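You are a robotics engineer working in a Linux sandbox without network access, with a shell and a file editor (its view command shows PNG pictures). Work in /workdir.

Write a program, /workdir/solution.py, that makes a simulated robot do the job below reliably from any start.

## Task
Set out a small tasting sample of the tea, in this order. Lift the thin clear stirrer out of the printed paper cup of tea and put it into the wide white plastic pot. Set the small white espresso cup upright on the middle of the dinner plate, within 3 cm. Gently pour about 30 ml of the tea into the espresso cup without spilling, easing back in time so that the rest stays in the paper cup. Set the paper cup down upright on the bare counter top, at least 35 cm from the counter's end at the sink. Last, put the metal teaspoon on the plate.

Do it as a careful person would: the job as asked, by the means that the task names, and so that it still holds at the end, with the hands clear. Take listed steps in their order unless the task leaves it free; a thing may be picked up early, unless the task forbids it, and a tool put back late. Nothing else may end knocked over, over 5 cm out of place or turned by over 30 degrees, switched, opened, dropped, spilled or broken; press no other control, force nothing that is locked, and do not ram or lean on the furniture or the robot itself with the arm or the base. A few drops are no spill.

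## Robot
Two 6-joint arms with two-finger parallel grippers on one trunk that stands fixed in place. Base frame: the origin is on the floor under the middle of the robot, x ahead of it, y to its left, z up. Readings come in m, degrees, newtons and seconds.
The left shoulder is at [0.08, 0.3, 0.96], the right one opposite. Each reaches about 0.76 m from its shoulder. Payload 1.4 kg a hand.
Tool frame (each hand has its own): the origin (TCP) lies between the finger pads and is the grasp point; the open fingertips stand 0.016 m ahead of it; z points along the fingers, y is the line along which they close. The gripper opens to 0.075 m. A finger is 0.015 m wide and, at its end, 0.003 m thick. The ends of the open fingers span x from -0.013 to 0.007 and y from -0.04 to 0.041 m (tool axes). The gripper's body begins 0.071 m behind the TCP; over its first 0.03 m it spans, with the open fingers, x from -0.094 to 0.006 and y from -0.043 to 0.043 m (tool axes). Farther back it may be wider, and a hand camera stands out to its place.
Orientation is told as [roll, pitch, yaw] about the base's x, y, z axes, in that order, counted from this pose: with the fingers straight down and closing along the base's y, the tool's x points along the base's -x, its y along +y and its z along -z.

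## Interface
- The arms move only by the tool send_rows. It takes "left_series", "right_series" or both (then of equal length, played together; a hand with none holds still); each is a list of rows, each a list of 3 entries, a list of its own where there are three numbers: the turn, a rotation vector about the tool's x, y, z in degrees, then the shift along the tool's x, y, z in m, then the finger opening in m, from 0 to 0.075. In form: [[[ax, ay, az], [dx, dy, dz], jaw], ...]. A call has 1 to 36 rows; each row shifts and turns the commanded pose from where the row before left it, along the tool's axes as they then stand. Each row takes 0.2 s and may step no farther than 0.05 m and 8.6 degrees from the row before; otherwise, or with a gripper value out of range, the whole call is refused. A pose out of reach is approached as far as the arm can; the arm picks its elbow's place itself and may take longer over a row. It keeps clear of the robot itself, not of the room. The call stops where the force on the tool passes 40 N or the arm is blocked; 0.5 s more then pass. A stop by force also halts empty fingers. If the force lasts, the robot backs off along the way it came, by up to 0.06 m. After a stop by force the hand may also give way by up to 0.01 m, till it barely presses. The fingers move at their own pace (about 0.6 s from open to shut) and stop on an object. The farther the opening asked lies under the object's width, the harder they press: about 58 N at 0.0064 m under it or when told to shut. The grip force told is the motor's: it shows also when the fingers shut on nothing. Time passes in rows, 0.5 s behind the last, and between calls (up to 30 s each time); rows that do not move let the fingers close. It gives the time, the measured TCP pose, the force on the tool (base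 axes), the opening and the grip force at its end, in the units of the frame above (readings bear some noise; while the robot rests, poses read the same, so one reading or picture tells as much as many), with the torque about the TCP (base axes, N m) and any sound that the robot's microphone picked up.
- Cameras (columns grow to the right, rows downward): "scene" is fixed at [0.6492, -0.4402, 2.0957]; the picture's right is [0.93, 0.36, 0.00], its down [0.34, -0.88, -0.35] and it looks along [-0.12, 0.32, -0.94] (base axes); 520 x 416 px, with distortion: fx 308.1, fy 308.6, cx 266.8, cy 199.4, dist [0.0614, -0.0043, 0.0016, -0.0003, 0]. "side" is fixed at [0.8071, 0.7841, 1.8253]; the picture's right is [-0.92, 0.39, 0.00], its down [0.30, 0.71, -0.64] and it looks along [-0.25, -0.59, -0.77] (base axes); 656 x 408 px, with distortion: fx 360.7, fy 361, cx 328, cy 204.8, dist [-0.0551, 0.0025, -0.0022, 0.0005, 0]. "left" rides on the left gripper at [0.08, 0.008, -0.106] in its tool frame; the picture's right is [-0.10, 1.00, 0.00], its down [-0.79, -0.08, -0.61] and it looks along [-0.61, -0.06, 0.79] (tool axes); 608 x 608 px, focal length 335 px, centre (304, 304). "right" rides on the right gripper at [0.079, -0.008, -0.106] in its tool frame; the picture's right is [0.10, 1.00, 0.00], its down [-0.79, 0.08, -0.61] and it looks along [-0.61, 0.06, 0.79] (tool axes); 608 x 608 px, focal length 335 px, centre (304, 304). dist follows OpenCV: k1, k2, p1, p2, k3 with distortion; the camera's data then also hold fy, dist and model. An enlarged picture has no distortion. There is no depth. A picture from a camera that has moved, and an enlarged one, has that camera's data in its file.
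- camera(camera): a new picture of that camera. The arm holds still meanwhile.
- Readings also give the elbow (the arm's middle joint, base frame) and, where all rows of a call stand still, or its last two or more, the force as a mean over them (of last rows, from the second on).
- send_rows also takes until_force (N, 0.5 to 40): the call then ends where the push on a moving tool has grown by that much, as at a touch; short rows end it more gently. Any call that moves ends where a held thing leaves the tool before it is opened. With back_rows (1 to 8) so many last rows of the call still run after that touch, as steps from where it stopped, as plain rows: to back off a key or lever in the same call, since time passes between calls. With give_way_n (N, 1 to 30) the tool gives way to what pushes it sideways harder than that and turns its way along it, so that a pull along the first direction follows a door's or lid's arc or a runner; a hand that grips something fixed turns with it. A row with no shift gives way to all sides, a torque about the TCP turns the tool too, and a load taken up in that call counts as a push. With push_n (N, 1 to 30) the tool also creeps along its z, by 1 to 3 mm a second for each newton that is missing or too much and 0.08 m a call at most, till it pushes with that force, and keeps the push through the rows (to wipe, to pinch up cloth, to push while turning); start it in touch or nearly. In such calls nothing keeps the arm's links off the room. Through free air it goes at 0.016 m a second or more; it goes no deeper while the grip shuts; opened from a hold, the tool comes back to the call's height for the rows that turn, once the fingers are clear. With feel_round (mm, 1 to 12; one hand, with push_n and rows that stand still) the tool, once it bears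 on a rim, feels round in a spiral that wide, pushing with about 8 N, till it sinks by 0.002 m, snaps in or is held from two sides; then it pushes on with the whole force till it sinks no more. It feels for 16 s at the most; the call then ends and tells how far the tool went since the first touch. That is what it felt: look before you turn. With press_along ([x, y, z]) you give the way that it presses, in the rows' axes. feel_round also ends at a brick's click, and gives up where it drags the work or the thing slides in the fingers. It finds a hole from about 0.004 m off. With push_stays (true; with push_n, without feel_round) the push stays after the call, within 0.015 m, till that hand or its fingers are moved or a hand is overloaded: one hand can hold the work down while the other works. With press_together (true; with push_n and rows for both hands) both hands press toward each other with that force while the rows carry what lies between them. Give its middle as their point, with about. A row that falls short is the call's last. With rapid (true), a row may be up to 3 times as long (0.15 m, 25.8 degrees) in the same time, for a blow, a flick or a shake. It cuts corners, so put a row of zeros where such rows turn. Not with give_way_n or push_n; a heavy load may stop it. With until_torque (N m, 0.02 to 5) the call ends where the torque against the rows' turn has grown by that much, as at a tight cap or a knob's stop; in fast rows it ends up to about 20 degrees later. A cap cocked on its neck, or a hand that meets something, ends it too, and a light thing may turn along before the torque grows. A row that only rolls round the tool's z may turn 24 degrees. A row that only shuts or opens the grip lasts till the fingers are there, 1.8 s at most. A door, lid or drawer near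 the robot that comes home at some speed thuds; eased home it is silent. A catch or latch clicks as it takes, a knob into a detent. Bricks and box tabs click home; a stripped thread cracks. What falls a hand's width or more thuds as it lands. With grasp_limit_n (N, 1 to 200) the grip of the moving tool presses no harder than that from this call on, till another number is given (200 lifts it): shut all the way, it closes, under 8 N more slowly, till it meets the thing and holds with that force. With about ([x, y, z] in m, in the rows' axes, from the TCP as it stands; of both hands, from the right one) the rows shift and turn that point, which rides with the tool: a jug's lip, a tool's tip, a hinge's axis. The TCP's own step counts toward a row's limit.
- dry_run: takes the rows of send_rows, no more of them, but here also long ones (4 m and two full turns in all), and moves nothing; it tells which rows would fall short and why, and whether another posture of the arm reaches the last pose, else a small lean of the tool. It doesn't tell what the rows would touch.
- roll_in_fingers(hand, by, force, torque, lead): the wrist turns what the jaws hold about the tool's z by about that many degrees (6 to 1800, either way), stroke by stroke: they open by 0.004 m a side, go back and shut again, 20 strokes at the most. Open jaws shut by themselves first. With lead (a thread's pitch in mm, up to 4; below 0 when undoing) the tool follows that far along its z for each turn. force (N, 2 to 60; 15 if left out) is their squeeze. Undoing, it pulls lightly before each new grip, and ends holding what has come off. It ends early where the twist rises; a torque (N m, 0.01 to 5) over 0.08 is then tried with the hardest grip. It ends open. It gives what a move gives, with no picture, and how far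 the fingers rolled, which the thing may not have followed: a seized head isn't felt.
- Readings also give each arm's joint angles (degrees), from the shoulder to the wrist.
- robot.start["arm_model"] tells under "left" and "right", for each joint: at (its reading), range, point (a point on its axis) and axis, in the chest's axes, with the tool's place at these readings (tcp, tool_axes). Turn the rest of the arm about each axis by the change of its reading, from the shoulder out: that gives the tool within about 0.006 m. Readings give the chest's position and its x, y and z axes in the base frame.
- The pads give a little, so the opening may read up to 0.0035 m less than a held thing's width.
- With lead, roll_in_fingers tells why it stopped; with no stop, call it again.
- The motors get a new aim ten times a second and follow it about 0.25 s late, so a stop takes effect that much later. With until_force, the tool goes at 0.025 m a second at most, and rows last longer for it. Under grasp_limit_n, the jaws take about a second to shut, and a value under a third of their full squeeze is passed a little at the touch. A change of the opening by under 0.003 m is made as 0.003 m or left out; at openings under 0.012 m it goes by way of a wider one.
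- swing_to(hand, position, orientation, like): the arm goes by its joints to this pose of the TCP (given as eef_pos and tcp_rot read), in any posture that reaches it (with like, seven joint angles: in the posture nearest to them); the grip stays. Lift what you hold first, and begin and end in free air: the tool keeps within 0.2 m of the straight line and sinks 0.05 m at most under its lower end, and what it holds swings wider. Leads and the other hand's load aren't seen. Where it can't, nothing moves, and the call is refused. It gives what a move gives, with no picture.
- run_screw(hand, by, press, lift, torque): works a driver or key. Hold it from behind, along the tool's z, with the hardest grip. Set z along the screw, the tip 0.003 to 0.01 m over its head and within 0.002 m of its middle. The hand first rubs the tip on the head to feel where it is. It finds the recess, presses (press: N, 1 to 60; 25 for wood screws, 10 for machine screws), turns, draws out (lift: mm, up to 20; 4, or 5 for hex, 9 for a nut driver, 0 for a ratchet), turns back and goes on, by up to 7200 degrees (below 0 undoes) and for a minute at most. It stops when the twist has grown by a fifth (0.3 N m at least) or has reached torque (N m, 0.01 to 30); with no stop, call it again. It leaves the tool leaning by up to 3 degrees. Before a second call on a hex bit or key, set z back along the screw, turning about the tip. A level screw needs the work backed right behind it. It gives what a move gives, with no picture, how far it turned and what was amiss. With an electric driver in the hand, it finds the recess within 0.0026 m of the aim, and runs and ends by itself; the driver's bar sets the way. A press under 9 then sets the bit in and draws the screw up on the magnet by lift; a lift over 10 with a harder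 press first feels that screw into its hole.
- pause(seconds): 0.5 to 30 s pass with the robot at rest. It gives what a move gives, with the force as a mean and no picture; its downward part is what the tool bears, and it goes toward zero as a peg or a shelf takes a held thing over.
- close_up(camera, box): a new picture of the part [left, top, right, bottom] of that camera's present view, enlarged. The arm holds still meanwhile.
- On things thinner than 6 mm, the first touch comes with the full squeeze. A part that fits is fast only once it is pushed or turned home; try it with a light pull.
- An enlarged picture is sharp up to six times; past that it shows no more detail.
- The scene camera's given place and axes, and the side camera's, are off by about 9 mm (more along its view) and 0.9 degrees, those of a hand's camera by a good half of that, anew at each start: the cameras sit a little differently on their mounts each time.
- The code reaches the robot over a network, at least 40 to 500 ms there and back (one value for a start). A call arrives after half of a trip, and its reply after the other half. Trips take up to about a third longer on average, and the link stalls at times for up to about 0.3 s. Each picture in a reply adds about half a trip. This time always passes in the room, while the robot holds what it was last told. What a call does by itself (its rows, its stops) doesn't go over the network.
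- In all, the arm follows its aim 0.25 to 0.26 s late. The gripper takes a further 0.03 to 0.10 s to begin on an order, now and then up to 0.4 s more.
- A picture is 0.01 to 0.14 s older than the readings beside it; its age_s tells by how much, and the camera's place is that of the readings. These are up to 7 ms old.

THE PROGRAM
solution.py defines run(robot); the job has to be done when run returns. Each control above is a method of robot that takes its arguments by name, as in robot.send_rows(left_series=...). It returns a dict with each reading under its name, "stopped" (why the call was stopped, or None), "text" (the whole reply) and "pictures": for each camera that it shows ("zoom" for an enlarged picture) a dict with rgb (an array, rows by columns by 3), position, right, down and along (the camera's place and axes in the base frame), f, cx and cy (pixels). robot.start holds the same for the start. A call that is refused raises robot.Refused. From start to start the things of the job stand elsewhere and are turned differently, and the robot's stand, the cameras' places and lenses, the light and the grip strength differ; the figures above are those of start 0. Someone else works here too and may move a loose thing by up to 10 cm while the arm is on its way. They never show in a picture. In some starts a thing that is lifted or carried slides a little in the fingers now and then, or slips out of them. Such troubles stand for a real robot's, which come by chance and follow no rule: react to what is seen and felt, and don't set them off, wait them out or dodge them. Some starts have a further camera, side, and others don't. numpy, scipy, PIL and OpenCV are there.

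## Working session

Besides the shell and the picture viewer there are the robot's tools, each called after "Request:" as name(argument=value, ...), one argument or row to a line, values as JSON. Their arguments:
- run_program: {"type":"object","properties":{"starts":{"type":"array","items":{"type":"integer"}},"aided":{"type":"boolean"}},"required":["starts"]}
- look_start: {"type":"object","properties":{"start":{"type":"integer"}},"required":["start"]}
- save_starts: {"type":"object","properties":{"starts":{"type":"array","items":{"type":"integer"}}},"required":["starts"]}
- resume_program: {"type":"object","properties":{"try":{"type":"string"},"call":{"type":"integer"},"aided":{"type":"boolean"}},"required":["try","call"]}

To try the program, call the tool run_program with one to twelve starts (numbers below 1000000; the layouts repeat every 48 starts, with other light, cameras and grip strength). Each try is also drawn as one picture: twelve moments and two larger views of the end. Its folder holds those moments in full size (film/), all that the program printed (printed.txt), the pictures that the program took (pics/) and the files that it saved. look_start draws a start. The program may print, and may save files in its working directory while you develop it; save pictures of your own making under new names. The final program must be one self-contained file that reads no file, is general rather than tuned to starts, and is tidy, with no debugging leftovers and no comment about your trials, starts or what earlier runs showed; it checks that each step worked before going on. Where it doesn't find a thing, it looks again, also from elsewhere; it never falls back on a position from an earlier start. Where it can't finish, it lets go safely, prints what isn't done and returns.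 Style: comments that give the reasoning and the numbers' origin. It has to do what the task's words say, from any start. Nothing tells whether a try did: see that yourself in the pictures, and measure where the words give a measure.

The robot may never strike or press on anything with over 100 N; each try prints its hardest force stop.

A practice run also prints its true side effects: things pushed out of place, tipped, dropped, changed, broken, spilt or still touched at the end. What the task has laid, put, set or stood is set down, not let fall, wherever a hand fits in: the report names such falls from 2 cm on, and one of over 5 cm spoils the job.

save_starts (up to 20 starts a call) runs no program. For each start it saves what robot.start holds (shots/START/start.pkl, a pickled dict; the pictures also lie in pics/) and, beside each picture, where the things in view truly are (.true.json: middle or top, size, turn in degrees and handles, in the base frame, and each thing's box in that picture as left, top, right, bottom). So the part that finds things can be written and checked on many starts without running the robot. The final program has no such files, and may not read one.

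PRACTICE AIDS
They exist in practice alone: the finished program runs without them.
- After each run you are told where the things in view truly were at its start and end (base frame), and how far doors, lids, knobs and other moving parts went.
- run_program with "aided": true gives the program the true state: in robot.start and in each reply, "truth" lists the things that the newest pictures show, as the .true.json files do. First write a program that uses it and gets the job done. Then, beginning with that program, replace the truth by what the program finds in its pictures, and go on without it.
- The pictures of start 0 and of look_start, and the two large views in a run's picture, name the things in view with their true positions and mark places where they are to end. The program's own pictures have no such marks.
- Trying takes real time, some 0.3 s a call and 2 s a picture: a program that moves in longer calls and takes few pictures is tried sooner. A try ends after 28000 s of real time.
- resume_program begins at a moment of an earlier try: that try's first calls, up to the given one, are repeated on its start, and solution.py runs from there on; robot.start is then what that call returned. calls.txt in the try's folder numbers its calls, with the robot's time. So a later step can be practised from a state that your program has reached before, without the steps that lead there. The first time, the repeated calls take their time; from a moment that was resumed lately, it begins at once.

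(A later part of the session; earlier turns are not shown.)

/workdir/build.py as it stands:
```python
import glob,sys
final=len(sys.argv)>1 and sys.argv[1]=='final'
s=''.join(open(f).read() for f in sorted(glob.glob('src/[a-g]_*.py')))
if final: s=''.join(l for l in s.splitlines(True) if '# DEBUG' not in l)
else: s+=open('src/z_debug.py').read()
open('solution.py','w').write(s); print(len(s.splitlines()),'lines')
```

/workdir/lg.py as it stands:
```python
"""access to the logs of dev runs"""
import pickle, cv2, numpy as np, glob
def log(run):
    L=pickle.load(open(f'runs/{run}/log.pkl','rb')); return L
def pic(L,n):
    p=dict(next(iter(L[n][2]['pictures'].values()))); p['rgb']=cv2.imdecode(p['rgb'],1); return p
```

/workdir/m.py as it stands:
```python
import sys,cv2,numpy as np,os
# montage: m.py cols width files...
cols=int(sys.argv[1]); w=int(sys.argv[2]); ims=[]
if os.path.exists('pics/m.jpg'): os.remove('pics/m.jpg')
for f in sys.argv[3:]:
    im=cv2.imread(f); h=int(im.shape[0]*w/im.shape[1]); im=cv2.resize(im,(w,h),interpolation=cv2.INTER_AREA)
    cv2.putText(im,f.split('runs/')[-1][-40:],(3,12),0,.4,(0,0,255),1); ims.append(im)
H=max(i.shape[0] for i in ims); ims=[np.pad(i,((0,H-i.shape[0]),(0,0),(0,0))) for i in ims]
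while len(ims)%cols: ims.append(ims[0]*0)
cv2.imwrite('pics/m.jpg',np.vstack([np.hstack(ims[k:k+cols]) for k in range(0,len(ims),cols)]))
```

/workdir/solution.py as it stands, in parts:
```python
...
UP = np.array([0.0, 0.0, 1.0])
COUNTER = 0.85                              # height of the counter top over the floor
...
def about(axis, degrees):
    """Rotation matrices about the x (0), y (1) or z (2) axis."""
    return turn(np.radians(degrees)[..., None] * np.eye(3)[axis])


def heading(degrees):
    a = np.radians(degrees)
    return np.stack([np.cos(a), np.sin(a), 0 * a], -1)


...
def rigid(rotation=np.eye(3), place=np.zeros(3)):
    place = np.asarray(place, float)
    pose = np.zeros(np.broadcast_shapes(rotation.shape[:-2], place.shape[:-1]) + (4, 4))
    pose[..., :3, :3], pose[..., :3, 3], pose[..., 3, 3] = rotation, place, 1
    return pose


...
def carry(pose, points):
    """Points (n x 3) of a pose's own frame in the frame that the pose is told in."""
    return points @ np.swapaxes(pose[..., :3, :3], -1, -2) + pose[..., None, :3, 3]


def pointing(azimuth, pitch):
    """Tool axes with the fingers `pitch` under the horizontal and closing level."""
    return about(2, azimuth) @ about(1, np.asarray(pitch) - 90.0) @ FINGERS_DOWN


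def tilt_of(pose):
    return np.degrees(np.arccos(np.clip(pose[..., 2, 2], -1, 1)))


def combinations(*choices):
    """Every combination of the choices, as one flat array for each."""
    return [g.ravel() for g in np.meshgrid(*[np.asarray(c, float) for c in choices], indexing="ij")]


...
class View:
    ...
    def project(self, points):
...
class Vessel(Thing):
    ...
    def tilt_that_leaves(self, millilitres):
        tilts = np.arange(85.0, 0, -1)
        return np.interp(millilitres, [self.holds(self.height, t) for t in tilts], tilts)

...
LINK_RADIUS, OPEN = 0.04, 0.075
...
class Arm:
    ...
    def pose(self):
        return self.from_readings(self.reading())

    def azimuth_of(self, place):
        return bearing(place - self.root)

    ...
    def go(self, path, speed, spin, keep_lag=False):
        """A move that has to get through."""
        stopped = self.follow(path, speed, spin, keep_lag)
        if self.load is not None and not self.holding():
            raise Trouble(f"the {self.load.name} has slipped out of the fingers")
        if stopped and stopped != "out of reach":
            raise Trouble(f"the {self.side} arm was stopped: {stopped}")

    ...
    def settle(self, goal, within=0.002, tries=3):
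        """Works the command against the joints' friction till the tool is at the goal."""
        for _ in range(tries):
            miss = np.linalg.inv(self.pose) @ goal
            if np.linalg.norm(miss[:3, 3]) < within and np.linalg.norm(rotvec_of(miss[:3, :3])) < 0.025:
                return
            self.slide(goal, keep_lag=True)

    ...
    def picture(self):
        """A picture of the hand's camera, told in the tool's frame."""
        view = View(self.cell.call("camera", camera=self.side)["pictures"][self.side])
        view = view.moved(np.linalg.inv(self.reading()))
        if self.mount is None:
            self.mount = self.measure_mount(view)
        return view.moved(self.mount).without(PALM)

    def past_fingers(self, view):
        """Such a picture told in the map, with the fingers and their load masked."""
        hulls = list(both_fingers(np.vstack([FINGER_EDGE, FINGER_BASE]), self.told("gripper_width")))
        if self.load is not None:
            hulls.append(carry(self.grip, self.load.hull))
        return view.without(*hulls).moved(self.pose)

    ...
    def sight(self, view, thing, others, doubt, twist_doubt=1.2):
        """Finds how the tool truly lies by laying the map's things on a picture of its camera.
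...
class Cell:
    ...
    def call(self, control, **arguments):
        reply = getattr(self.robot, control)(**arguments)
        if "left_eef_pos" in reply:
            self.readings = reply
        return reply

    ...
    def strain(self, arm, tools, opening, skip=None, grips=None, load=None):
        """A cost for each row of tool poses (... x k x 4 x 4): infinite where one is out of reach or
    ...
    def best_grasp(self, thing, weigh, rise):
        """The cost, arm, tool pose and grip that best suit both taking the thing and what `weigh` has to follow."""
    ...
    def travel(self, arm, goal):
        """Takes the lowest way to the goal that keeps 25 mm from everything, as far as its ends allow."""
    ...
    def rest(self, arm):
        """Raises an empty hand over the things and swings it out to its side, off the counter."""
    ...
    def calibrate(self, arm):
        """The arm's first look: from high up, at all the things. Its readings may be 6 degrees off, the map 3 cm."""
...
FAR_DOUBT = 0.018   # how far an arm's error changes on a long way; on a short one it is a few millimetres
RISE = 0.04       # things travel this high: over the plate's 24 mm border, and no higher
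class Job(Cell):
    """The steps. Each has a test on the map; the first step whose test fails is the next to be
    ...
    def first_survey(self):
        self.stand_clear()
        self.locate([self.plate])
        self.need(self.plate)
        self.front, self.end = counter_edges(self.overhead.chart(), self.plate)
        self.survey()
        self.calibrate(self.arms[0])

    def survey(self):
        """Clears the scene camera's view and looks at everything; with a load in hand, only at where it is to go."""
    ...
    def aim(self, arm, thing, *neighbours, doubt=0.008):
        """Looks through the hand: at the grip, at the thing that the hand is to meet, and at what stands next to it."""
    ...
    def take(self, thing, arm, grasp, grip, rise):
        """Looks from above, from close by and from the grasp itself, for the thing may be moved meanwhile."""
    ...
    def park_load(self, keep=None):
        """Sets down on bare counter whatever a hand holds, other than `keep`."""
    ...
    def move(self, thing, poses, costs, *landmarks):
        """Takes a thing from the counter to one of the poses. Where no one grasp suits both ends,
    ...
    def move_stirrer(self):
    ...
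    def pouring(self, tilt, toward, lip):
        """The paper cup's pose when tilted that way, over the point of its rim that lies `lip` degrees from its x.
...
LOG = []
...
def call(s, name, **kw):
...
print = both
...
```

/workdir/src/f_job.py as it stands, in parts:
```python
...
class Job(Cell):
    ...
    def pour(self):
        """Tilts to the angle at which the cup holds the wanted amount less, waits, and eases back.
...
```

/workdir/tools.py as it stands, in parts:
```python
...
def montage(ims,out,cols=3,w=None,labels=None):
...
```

View /workdir/pics/m.jpg

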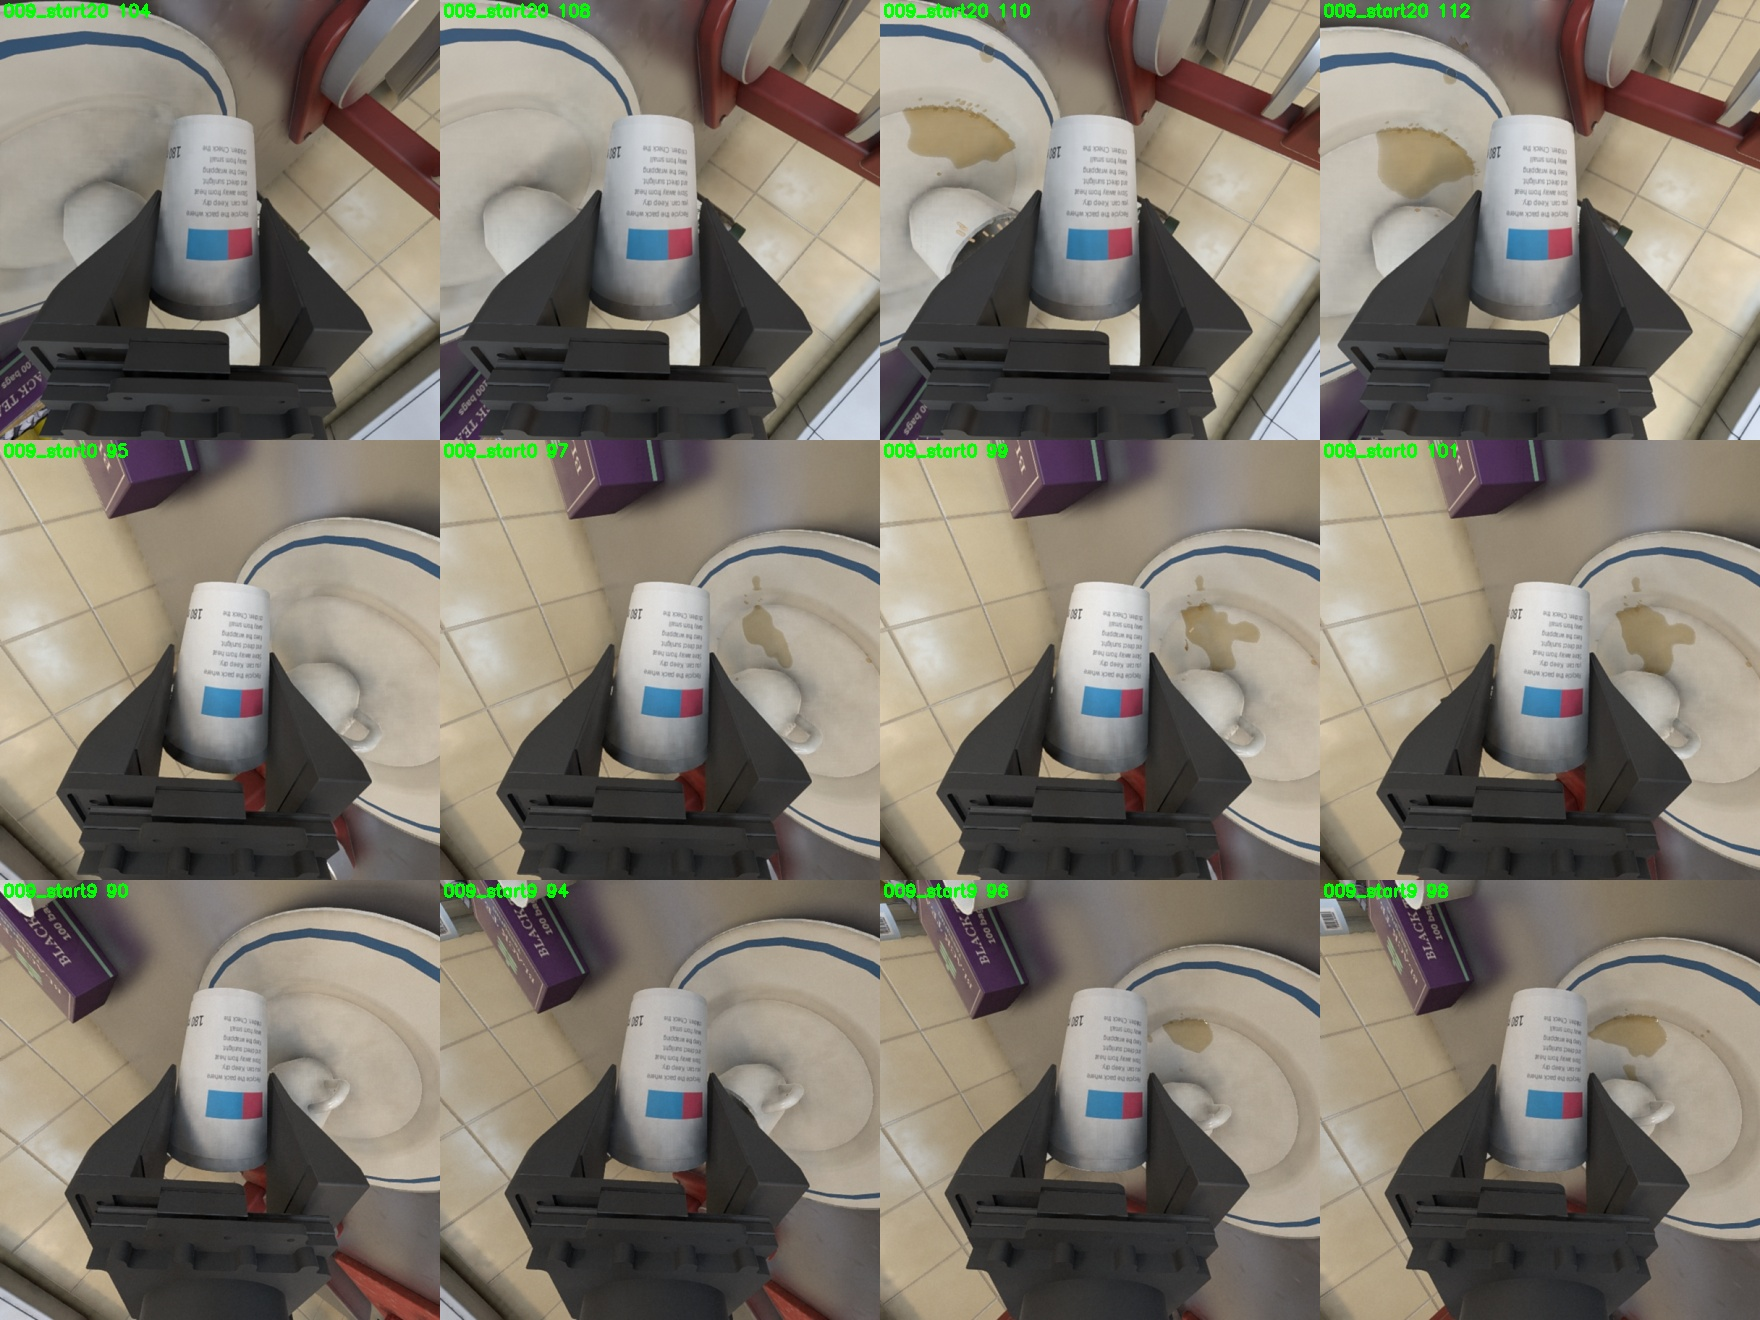

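```bash
cd /workdir
cat > src/p4.py <<'E'

def probe(job):
    job.first_survey()
    job.move_stirrer(); job.survey()
    angle = np.arange(0, 360, 6.)
    spot = np.array([0.43, -0.06, COUNTER])
    job.move(job.espresso, rigid(about(2, angle), spot), 0 * angle); job.survey()
    R, Lf = job.arms
    job.calibrate(Lf); job.rest(Lf)
    cup, esp = job.cup, job.espresso
    az = R.azimuth_of(esp.place); way = (az - 60, -60.)
    def weigh(arm, grips):
        poses = job.pouring(np.array([0, 30, 50, 70.]), *way)[None]
        tools = poses[:, None] @ np.linalg.inv(grips)[:, None]
        return job.strain(arm, tools, cup.shut, cup, grips[:, None], cup) + 100 * (arm is Lf)
    cost, *plan = job.best_grasp(cup, weigh, RISE)
    job.take(cup, *plan, RISE)
    def tools(*t): return job.pouring(t, *way) @ np.linalg.inv(R.grip)
    job.travel(R, tools(0)[0]); job.aim(R, esp, doubt=FAR_DOUBT)
    side = way[0] + 90
    a, p, d = combinations(np.arange(-30, 31, 5), [20, 25, 30], [0.13, 0.15])
    poses = rigid(pointing(side + 180 + a, p), esp.place + d[:, None] * heading(side + 0.5 * a) + 0.10 * UP)
    cost = job.strain(Lf, poses[:, None], OPEN) + np.abs(a) / 30
    print('left', cost.min(), a[cost.argmin()], p[cost.argmin()], d[cost.argmin()])
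    job.travel(Lf, poses[cost.argmin()])
    v = Lf.picture(); Lf.sight(v, esp, [esp], 0.02)
    def tilt_now(): return tilt_of(R.pose @ R.grip)
    def tip(to, spin): R.go(np.concatenate([R.pose[None], tools(*np.linspace(tilt_now(), to, 6)[1:])]), 0.08, spin)
    onset = cup.tilt_that_leaves(job.tea); print('onset', onset, job.tea)
    tip(onset - 7, 14); job.aim(R, None); R.settle(tools(onset - 7)[0], 0.003, 2)
    v = Lf.past_fingers(Lf.picture()); u = v.project(esp.place + 0.06 * UP - 0.02 * heading(way[0]))
    u = np.clip(u, 100, 508); box = [int(x) for x in np.r_[u - 100, u + 100]]
    def film(n):
        for k in range(n):
            r = job.call('close_up', camera='left', box=box)
            lip = carry(R.pose @ R.grip, (cup.radius * heading(way[1]) + cup.height * UP)[None])[0] - esp.place
            print(' film', len(LOG) - 1, r.get('time_s'), 'tilt %.1f' % tilt_now(), 'lip along %.4f high %.4f' % (lip @ heading(way[0]), lip[2] - esp.height))
    film(1)
    tip(onset - 1, 3); film(2)
    tip(onset + 1, 3); film(3)
    tip(onset + 4, 3); film(6)
    job.call('pause', seconds=1.0); film(2)
    tip(onset + 9, 25); film(8)
    job.call('pause', seconds=1.0); film(2)
    tip(onset + 12, 1.2); film(4)
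    tip(onset - 10, 20); film(2); tip(0, 18)
    job.rest(Lf); job.park_load(); job.has_poured = True; job.survey()
_run = lambda robot: probe(Job(robot))
E
python build.py && cat src/p4.py >> solution.py && python -c "import solution"
```

```text
1704 lines
```

Request:
run_program(
  starts=[1,9],
)

```text
start 1: the program ran to its end; ended at 236 s after 154 calls; force stops 0; side effects: none; picture: runs/010_start1/film.png
truly, at the start (base frame, m): drink stirrer middle [0.559, -0.505, 0.907], turned -92.0 degrees; deli pot middle [0.702, -0.611, 0.881], turned 152.0 degrees; espresso cup middle [0.454, -0.311, 0.878], turned -116.0 degrees; dinner plate middle [0.678, -0.253, 0.862], turned -90.0 degrees; paper cup middle [0.55, -0.498, 0.894], turned -90.0 degrees; cooled counter top top [0.71, 0.55, 0.85], turned -90.0 degrees; teaspoon middle [0.391, -0.509, 0.857], turned 152.0 degrees; ham pack middle [0.43, 0.15, 0.855], turned -90.0 degrees; cooled counter defrost button middle [0.322, -0.541, 0.678], slid to -0.0 (shut 0.0, open 0.004); cooled counter standby button middle [0.322, -0.541, 0.663], slid to -0.0 (shut 0.0, open 0.004); mince portion middle [0.66, 0.27, 0.889], turned 56.0 degrees; mince portion middle [0.66, 0.37, 0.889], turned 67.0 degrees; mince portion middle [0.66, 0.47, 0.889], turned -174.0 degrees; prep board middle [0.71, 0.37, 0.859], turned -88.0 degrees; mince portion middle [0.76, 0.37, 0.889], turned -101.0 degrees; mince portion middle [0.76, 0.47, 0.889], turned 175.0 degrees
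truly, at the end (base frame, m): drink stirrer middle [0.704, -0.598, 0.89], turned -9.0 degrees; deli pot middle [0.702, -0.611, 0.881], turned 152.0 degrees; espresso cup middle [0.443, -0.076, 0.878], turned -126.0 degrees; dinner plate middle [0.678, -0.253, 0.862], turned -90.0 degrees; paper cup middle [0.599, -0.016, 0.894], turned -16.0 degrees; cooled counter top top [0.71, 0.55, 0.85], turned -90.0 degrees; teaspoon middle [0.391, -0.509, 0.857], turned 152.0 degrees
truly, parts that move: cooled counter defrost button slides from 0 (shut) to 4 (open) mm: -0 at the start, -0 to -0 on the way, -0 at the end; cooled counter standby button slides from 0 (shut) to 4 (open) mm: -0 at the start, -0 to -0 on the way, -0 at the end; burger press ram slides from 0 (shut) to 97 (open) mm: -0 at the start, -0 to -0 on the way, -0 at the end; burger press lever turns from 0 (shut) to 92 (open) degrees: -0 at the start, -0 to -0 on the way, -0 at the end
left 1.351912927615804 15.0 30.0 0.13
onset 57.959139240250565 68.73962757022184
 film 98 None tilt 50.9 lip along -0.0036 high 0.0263
 film 100 None tilt 56.1 lip along -0.0057 high 0.0187
 film 101 None tilt 56.1 lip along -0.0057 high 0.0187
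 film 103 None tilt 58.2 lip along -0.0068 high 0.0183
 film 104 None tilt 58.2 lip along -0.0068 high 0.0183
 film 105 None tilt 58.2 lip along -0.0068 high 0.0183
 film 107 None tilt 61.4 lip along -0.0061 high 0.0165
 film 108 None tilt 61.4 lip along -0.0061 high 0.0165
 film 109 None tilt 61.4 lip along -0.0061 high 0.0165
 film 110 None tilt 61.4 lip along -0.0061 high 0.0165
 film 111 None tilt 61.4 lip along -0.0061 high 0.0165
 film 112 None tilt 61.4 lip along -0.0061 high 0.0165
 film 114 None tilt 61.4 lip along -0.0060 high 0.0167
 film 115 None tilt 61.4 lip along -0.0060 high 0.0167
 film 117 None tilt 66.2 lip along -0.0057 high 0.0147
 film 118 None tilt 66.2 lip along -0.0057 high 0.0147
 film 119 None tilt 66.2 lip along -0.0057 high 0.0147
 film 120 None tilt 66.2 lip along -0.0057 high 0.0147
 film 121 None tilt 66.2 lip along -0.0057 high 0.0147
 film 122 None tilt 66.2 lip along -0.0057 high 0.0147
 film 123 None tilt 66.2 lip along -0.0057 high 0.0147
 film 124 None tilt 66.2 lip along -0.0057 high 0.0147
 film 126 None tilt 66.2 lip along -0.0053 high 0.0149
 film 127 None tilt 66.2 lip along -0.0053 high 0.0149
 film 129 None tilt 69.2 lip along -0.0059 high 0.0138
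 film 130 None tilt 69.2 lip along -0.0059 high 0.0138
 film 131 None tilt 69.2 lip along -0.0059 high 0.0138
 film 132 None tilt 69.2 lip along -0.0059 high 0.0138
 film 134 None tilt 49.0 lip along -0.0048 high 0.0220
 film 135 None tilt 49.0 lip along -0.0048 high 0.0220

start 9: the program ran to its end; ended at 237 s after 156 calls; force stops 0; side effects: none; picture: runs/010_start9/film.png
truly, at the start (base frame, m): drink stirrer middle [0.559, -0.455, 0.907], turned -92.0 degrees; deli pot middle [0.735, -0.478, 0.881], turned 175.0 degrees; espresso cup middle [0.403, -0.206, 0.878], turned -171.0 degrees; dinner plate middle [0.63, -0.185, 0.862], turned -67.0 degrees; paper cup middle [0.55, -0.448, 0.894], turned -90.0 degrees; cooled counter top top [0.71, 0.6, 0.85], turned -90.0 degrees; teaspoon middle [0.55, -0.566, 0.857], turned -118.0 degrees; ham pack middle [0.43, 0.2, 0.855], turned -90.0 degrees; cooled counter defrost button middle [0.322, -0.491, 0.678], slid to -0.0 (shut 0.0, open 0.004); mince portion middle [0.66, 0.32, 0.889], turned 56.0 degrees; cooled counter standby button middle [0.322, -0.491, 0.663], slid to -0.0 (shut 0.0, open 0.004); mince portion middle [0.66, 0.42, 0.889], turned 67.0 degrees; prep board middle [0.71, 0.42, 0.859], turned -88.0 degrees; mince portion middle [0.66, 0.52, 0.889], turned -174.0 degrees; mince portion middle [0.76, 0.42, 0.889], turned -101.0 degrees; mince portion middle [0.76, 0.52, 0.889], turned 175.0 degrees
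truly, at the end (base frame, m): drink stirrer middle [0.724, -0.488, 0.891], turned -40.0 degrees; deli pot middle [0.734, -0.48, 0.881], turned 174.0 degrees; espresso cup middle [0.42, -0.044, 0.878], turned -151.0 degrees; dinner plate middle [0.63, -0.185, 0.862], turned -67.0 degrees; paper cup middle [0.574, 0.01, 0.894], turned -15.0 degrees; cooled counter top top [0.71, 0.6, 0.85], turned -90.0 degrees; teaspoon middle [0.55, -0.566, 0.857], turned -118.0 degrees
truly, parts that move: cooled counter defrost button slides from 0 (shut) to 4 (open) mm: -0 at the start, -0 to -0 on the way, -0 at the end; cooled counter standby button slides from 0 (shut) to 4 (open) mm: -0 at the start, -0 to -0 on the way, -0 at the end; burger press ram slides from 0 (shut) to 97 (open) mm: -0 at the start, -0 to -0 on the way, -0 at the end; burger press lever turns from 0 (shut) to 92 (open) degrees: -0 at the start, -0 to -0 on the way, -0 at the end
left 1.6092635193272307 15.0 30.0 0.13
onset 57.48270181049798 70.50475610994239
 film 95 None tilt 50.5 lip along -0.0043 high 0.0240
 film 97 None tilt 55.7 lip along -0.0046 high 0.0205
 film 98 None tilt 55.7 lip along -0.0046 high 0.0205
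 film 100 None tilt 57.8 lip along -0.0040 high 0.0195
 film 101 None tilt 57.8 lip along -0.0040 high 0.0195
 film 102 None tilt 57.8 lip along -0.0040 high 0.0195
 film 104 None tilt 60.8 lip along -0.0047 high 0.0175
 film 105 None tilt 60.8 lip along -0.0047 high 0.0175
 film 106 None tilt 60.8 lip along -0.0047 high 0.0175
 film 107 None tilt 60.8 lip along -0.0047 high 0.0175
 film 108 None tilt 60.8 lip along -0.0047 high 0.0175
 film 109 None tilt 60.8 lip along -0.0047 high 0.0175
 film 111 None tilt 60.8 lip along -0.0043 high 0.0177
 film 112 None tilt 60.8 lip along -0.0043 high 0.0177
 film 114 None tilt 65.7 lip along -0.0032 high 0.0163
 film 115 None tilt 65.7 lip along -0.0032 high 0.0163
 film 116 None tilt 65.7 lip along -0.0032 high 0.0163
 film 117 None tilt 65.7 lip along -0.0032 high 0.0163
 film 118 None tilt 65.7 lip along -0.0032 high 0.0163
 film 119 None tilt 65.7 lip along -0.0032 high 0.0163
 film 120 None tilt 65.7 lip along -0.0032 high 0.0163
 film 121 None tilt 65.7 lip along -0.0032 high 0.0163
 film 123 None tilt 65.7 lip along -0.0030 high 0.0163
 film 124 None tilt 65.7 lip along -0.0030 high 0.0163
 film 126 None tilt 69.0 lip along -0.0045 high 0.0140
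 film 127 None tilt 69.0 lip along -0.0045 high 0.0140
 film 128 None tilt 69.0 lip along -0.0045 high 0.0140
 film 129 None tilt 69.0 lip along -0.0045 high 0.0140
 film 131 None tilt 49.0 lip along -0.0054 high 0.0225
 film 132 None tilt 49.0 lip along -0.0054 high 0.0225
```

```bash
cd /workdir && python - <<'E'
from lg import *
from tools import montage
ims=[];lab=[]
L=log('010_start1')
for n in (98,101,103,105,107,108,110,112,114,117,118,120,122,124,126,129,130,132,134,135):
    ims.append(pic(L,n)['rgb'][:,:,::-1]); lab.append(f'{n}')
montage(ims,'pics/m.jpg',5,380,lab)
E
grep -n "close_up" runs/010_start1/calls.txt | sed -n '20,60p' | tr '\n' ' '; tail -12 runs/010_start1/trace.txt | cut -c1-120;  tail -3 runs/010_start9/trace.txt
```

```text
73:73 112.1 s close_up 74:74 112.6 s close_up 75:75 113.2 s close_up 99:99 164.9 s close_up 101:101 168.8 s close_up 102:102 169.3 s close_up 104:104 172.1 s close_up 105:105 172.6 s close_up 106:106 173.0 s close_up 108:108 176.4 s close_up 109:109 176.8 s close_up 110:110 177.2 s close_up 111:111 177.7 s close_up 112:112 178.1 s close_up 113:113 178.6 s close_up 115:115 180.8 s close_up 116:116 181.3 s close_up 118:118 183.4 s close_up 119:119 183.8 s close_up 120:120 184.4 s close_up 121:121 184.8 s close_up 122:122 185.3 s close_up 123:123 185.7 s close_up 124:124 186.2 s close_up 125:125 186.6 s close_up 127:127 188.9 s close_up 128:128 189.3 s close_up 130:130 194.3 s close_up 131:131 194.8 s close_up 132:132 195.2 s close_up 133:133 195.7 s close_up 135:135 198.5 s close_up 136:136 199.0 s close_up 149:149 232.6 s close_up 150:150 233.1 s close_up 151:151 233.6 s close_up 152:152 234.0 s close_up 153:153 234.6 s close_up 144 t=222.9 r 1 [ 0.5754 -0.0235  0.9042] [5.4, -60.9, 45.4] F [-1.2, -0.6, 3.0] w 0.0749 0.0 
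145 t=225.3 r 8 [ 0.5345 -0.0733  0.9078] [6.4, -60.0, 44.3] F [9.2, 3.2, -1.3] w 0.0749 0.1 
146 t=227.3 r 6 [ 0.5276 -0.08    0.9882] [7.2, -59.0, 43.2] F [-1.6, 0.3, -4.0] w 0.0749 0.2 
147 t=232.3 r 21 [ 0.1732 -0.6094  1.0765] [1.2, -26.3, -74.2] F [0.1, -1.1, 0.3] w 0.0749 0.1 
  148 examine dinner plate 1.0 [ 0.6577 -0.2525  0.85  ] 0.0
  149 examine plastic pot 0.94 [ 0.6796 -0.611   0.85  ] 0.0
  150 examine paper cup 0.71 [ 0.5817 -0.0153  0.85  ] 53.0
  151 examine espresso cup 0.98 [ 0.4301 -0.0665  0.85  ] -126.0
  152 examine teaspoon 0.74 [ 0.3707 -0.5096  0.85  ] 153.0
  153 stirrer in paper cup -3.37 lean 146.0 15.0
  153 stirrer in plastic pot 39.73 lean 78.0 53.0
  map tea 30.0 sample 42.9 handle -126.0 front/end 0.290 -0.697 real 923
  155 stirrer in paper cup -1.31 lean 172.0 25.0
  155 stirrer in plastic pot 28.69 lean -128.0 53.0
  map tea 46.6 sample 29.2 handle -152.0 front/end 0.318 -0.670 real 898
```

View /workdir/pics/m.jpg

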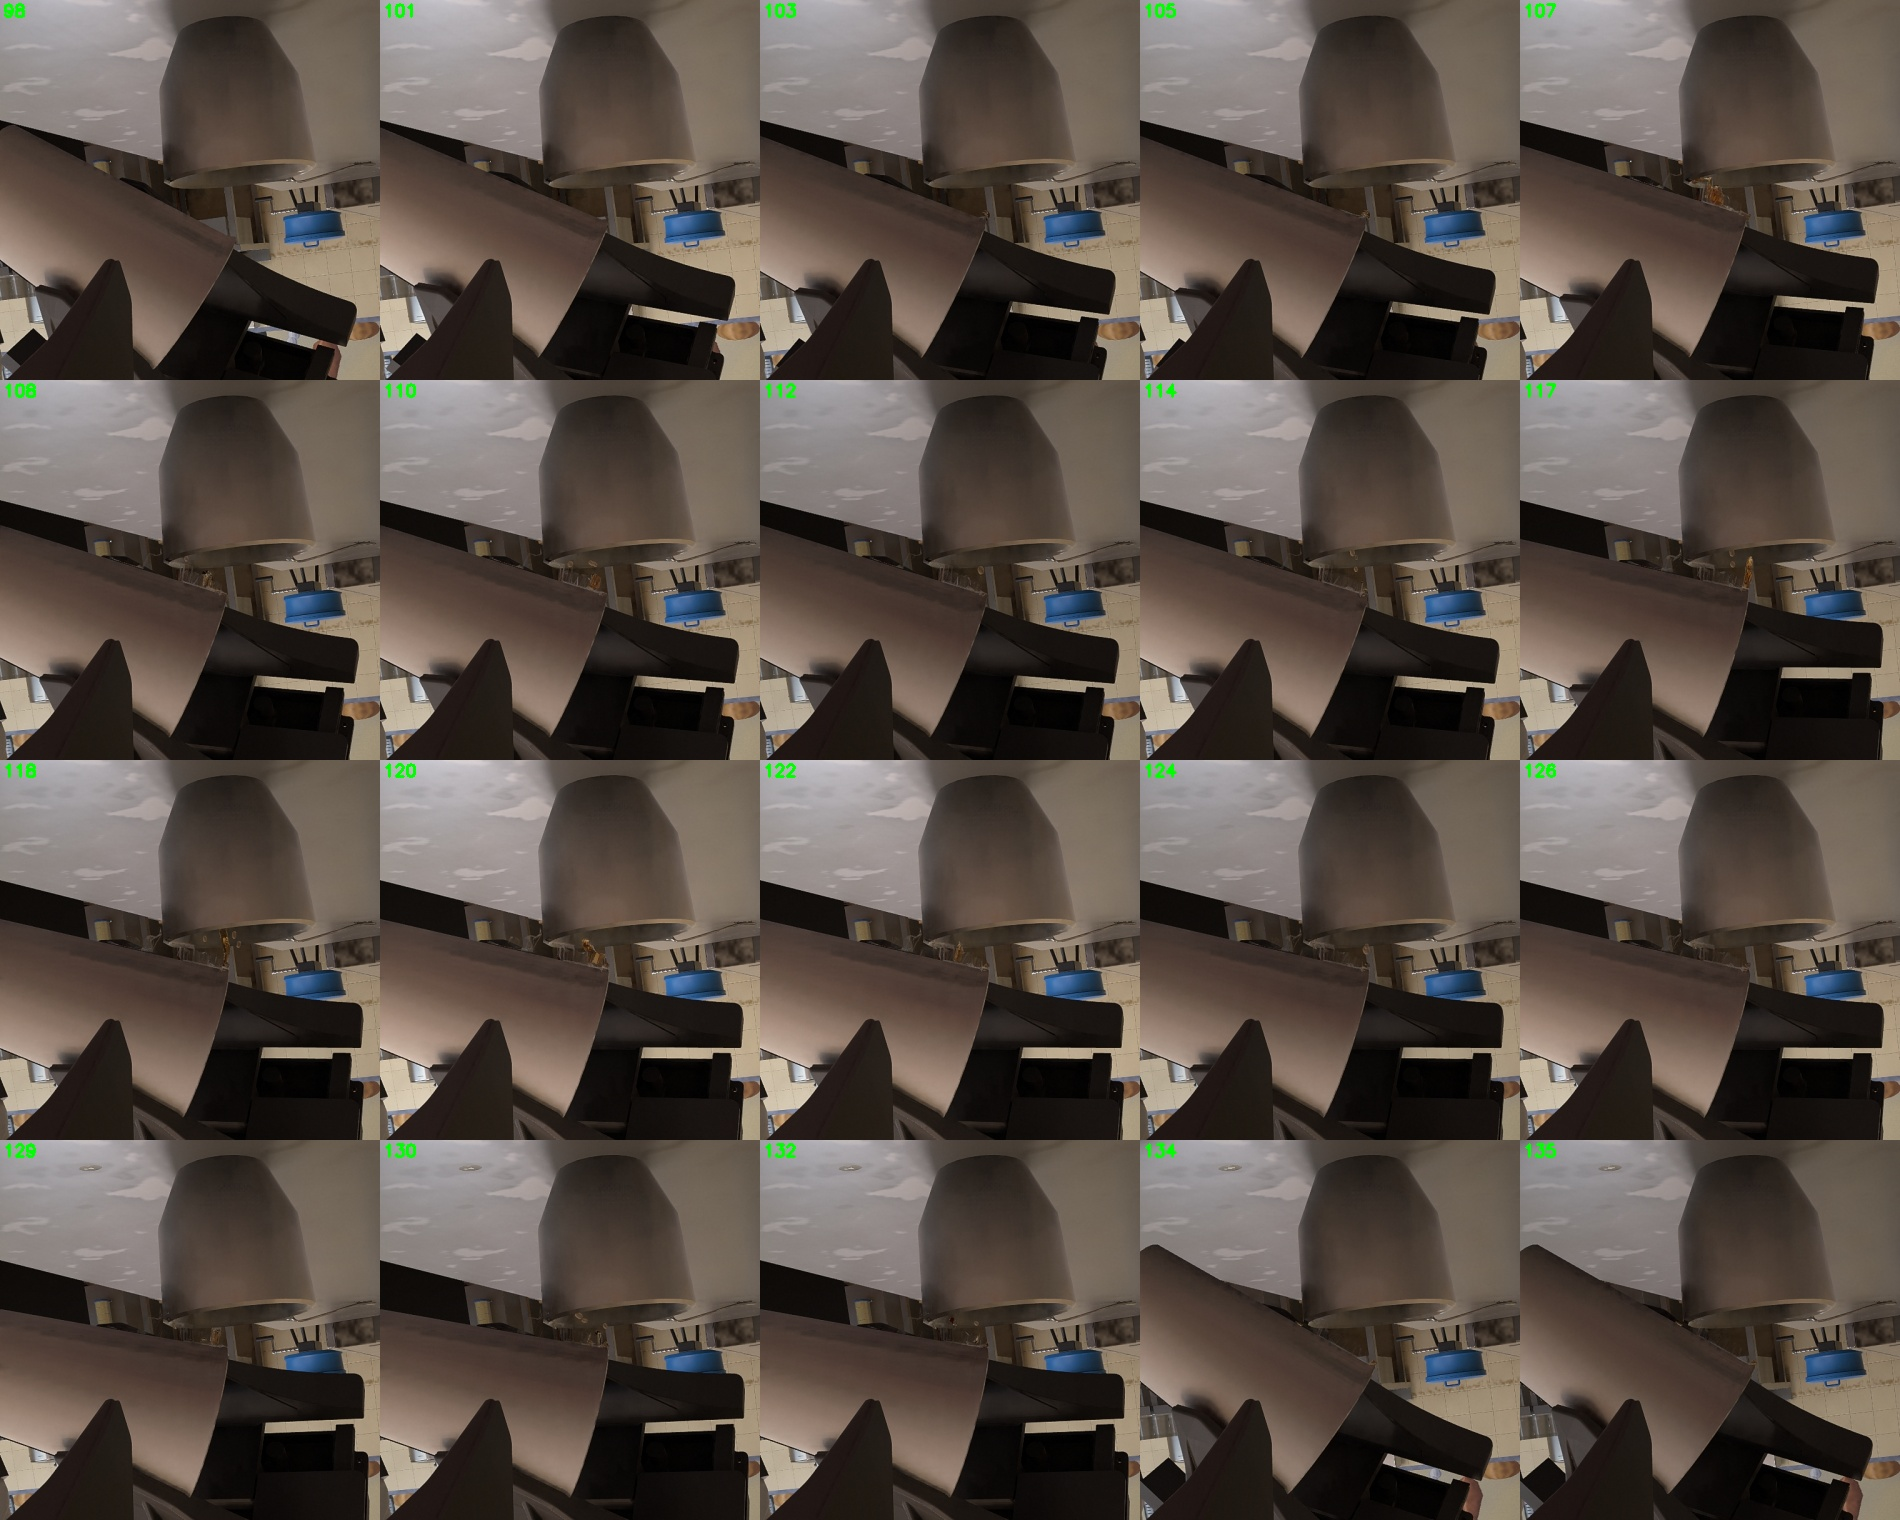

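```bash
cd /workdir
python - <<'E'
from lg import *
from tools import montage
ims=[];lab=[]
L=log('010_start9')
for n in (102,104,106,114,115,117,126,128):
    ims.append(pic(L,n)['rgb'][::-1,::-1,::-1][150:608,100:558]); lab.append(f'9: {n}')
L=log('010_start1')
for n in (107,117,120,130):
    ims.append(pic(L,n)['rgb'][::-1,::-1,::-1][150:608,100:558]); lab.append(f'1: {n}')
montage(ims,'pics/m.jpg',4,458,lab)
E
grep "sight\|grip" runs/010_start9/trace.txt | tail -9;  grep "sight\|grip" runs/010_start1/trace.txt | tail -9
```

```text
  78 sight paper cup 0.82 offset [ -0.4 -24.4   9.1] twist [ 1.  -1.3 -0.3]
  80 sight paper cup 0.86 offset [ -1.3 -23.9   9.1] twist [ 1.  -1.2 -0.4]
  82 sight paper cup 0.8 offset [ -1.  -24.5   8.6] twist [ 1.4 -1.5  0.2]
  86 grip paper cup 0.68 [ 0.4 -0.1 -0.6] [-0.   0.5  0.1]
  88 grip paper cup 0.7 [ 0.2 -1.  -0.1] [0.  0.1 0. ]
  88 sight espresso cup 0.89 offset [  1.5 -14.8   7.9] twist [ 1.3 -0.7  0.3]
  90 sight espresso cup 0.84 offset [  3.6 -16.6   1.1] twist [ 0.   2.1 -2.7]
  92 grip paper cup 0.78 [-1.6  1.7  0.5] [-0.4 -2.1  0.6]
  137 grip paper cup 0.47 [-6.5 -2.   3.8] [ 0.6 -6.6 -0.6]
  80 sight paper cup 0.81 offset [-23.2   0.2  -1.4] twist [ 0.   1.  -3.4]
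  82 sight paper cup 0.81 offset [-24.4   1.4  -1.5] twist [ 0.1  1.  -3.5]
  85 sight paper cup 0.79 offset [-23.7   2.1  -1.9] twist [-0.1  0.9 -3.5]
  89 grip paper cup 0.74 [-0.1 -0.2  0.3] [-0.1 -0.7  0.2]
  91 grip paper cup 0.8 [-0.3 -0.2  0.1] [ 0.  -0.1 -0.1]
  91 sight espresso cup 0.76 offset [-17.8  -3.3  -1.1] twist [-0.8  1.7 -4.2]
  93 sight espresso cup 0.86 offset [-15.7   0.    1.4] twist [-0.2 -0.9  2.9]
  95 grip paper cup 0.8 [ 0.4  0.8 -1. ] [-0.1 -0.3 -0. ]
  140 grip paper cup 0.8 [ 0.1 -1.1  1.6] [ 0.1  0.1 -0. ]
```

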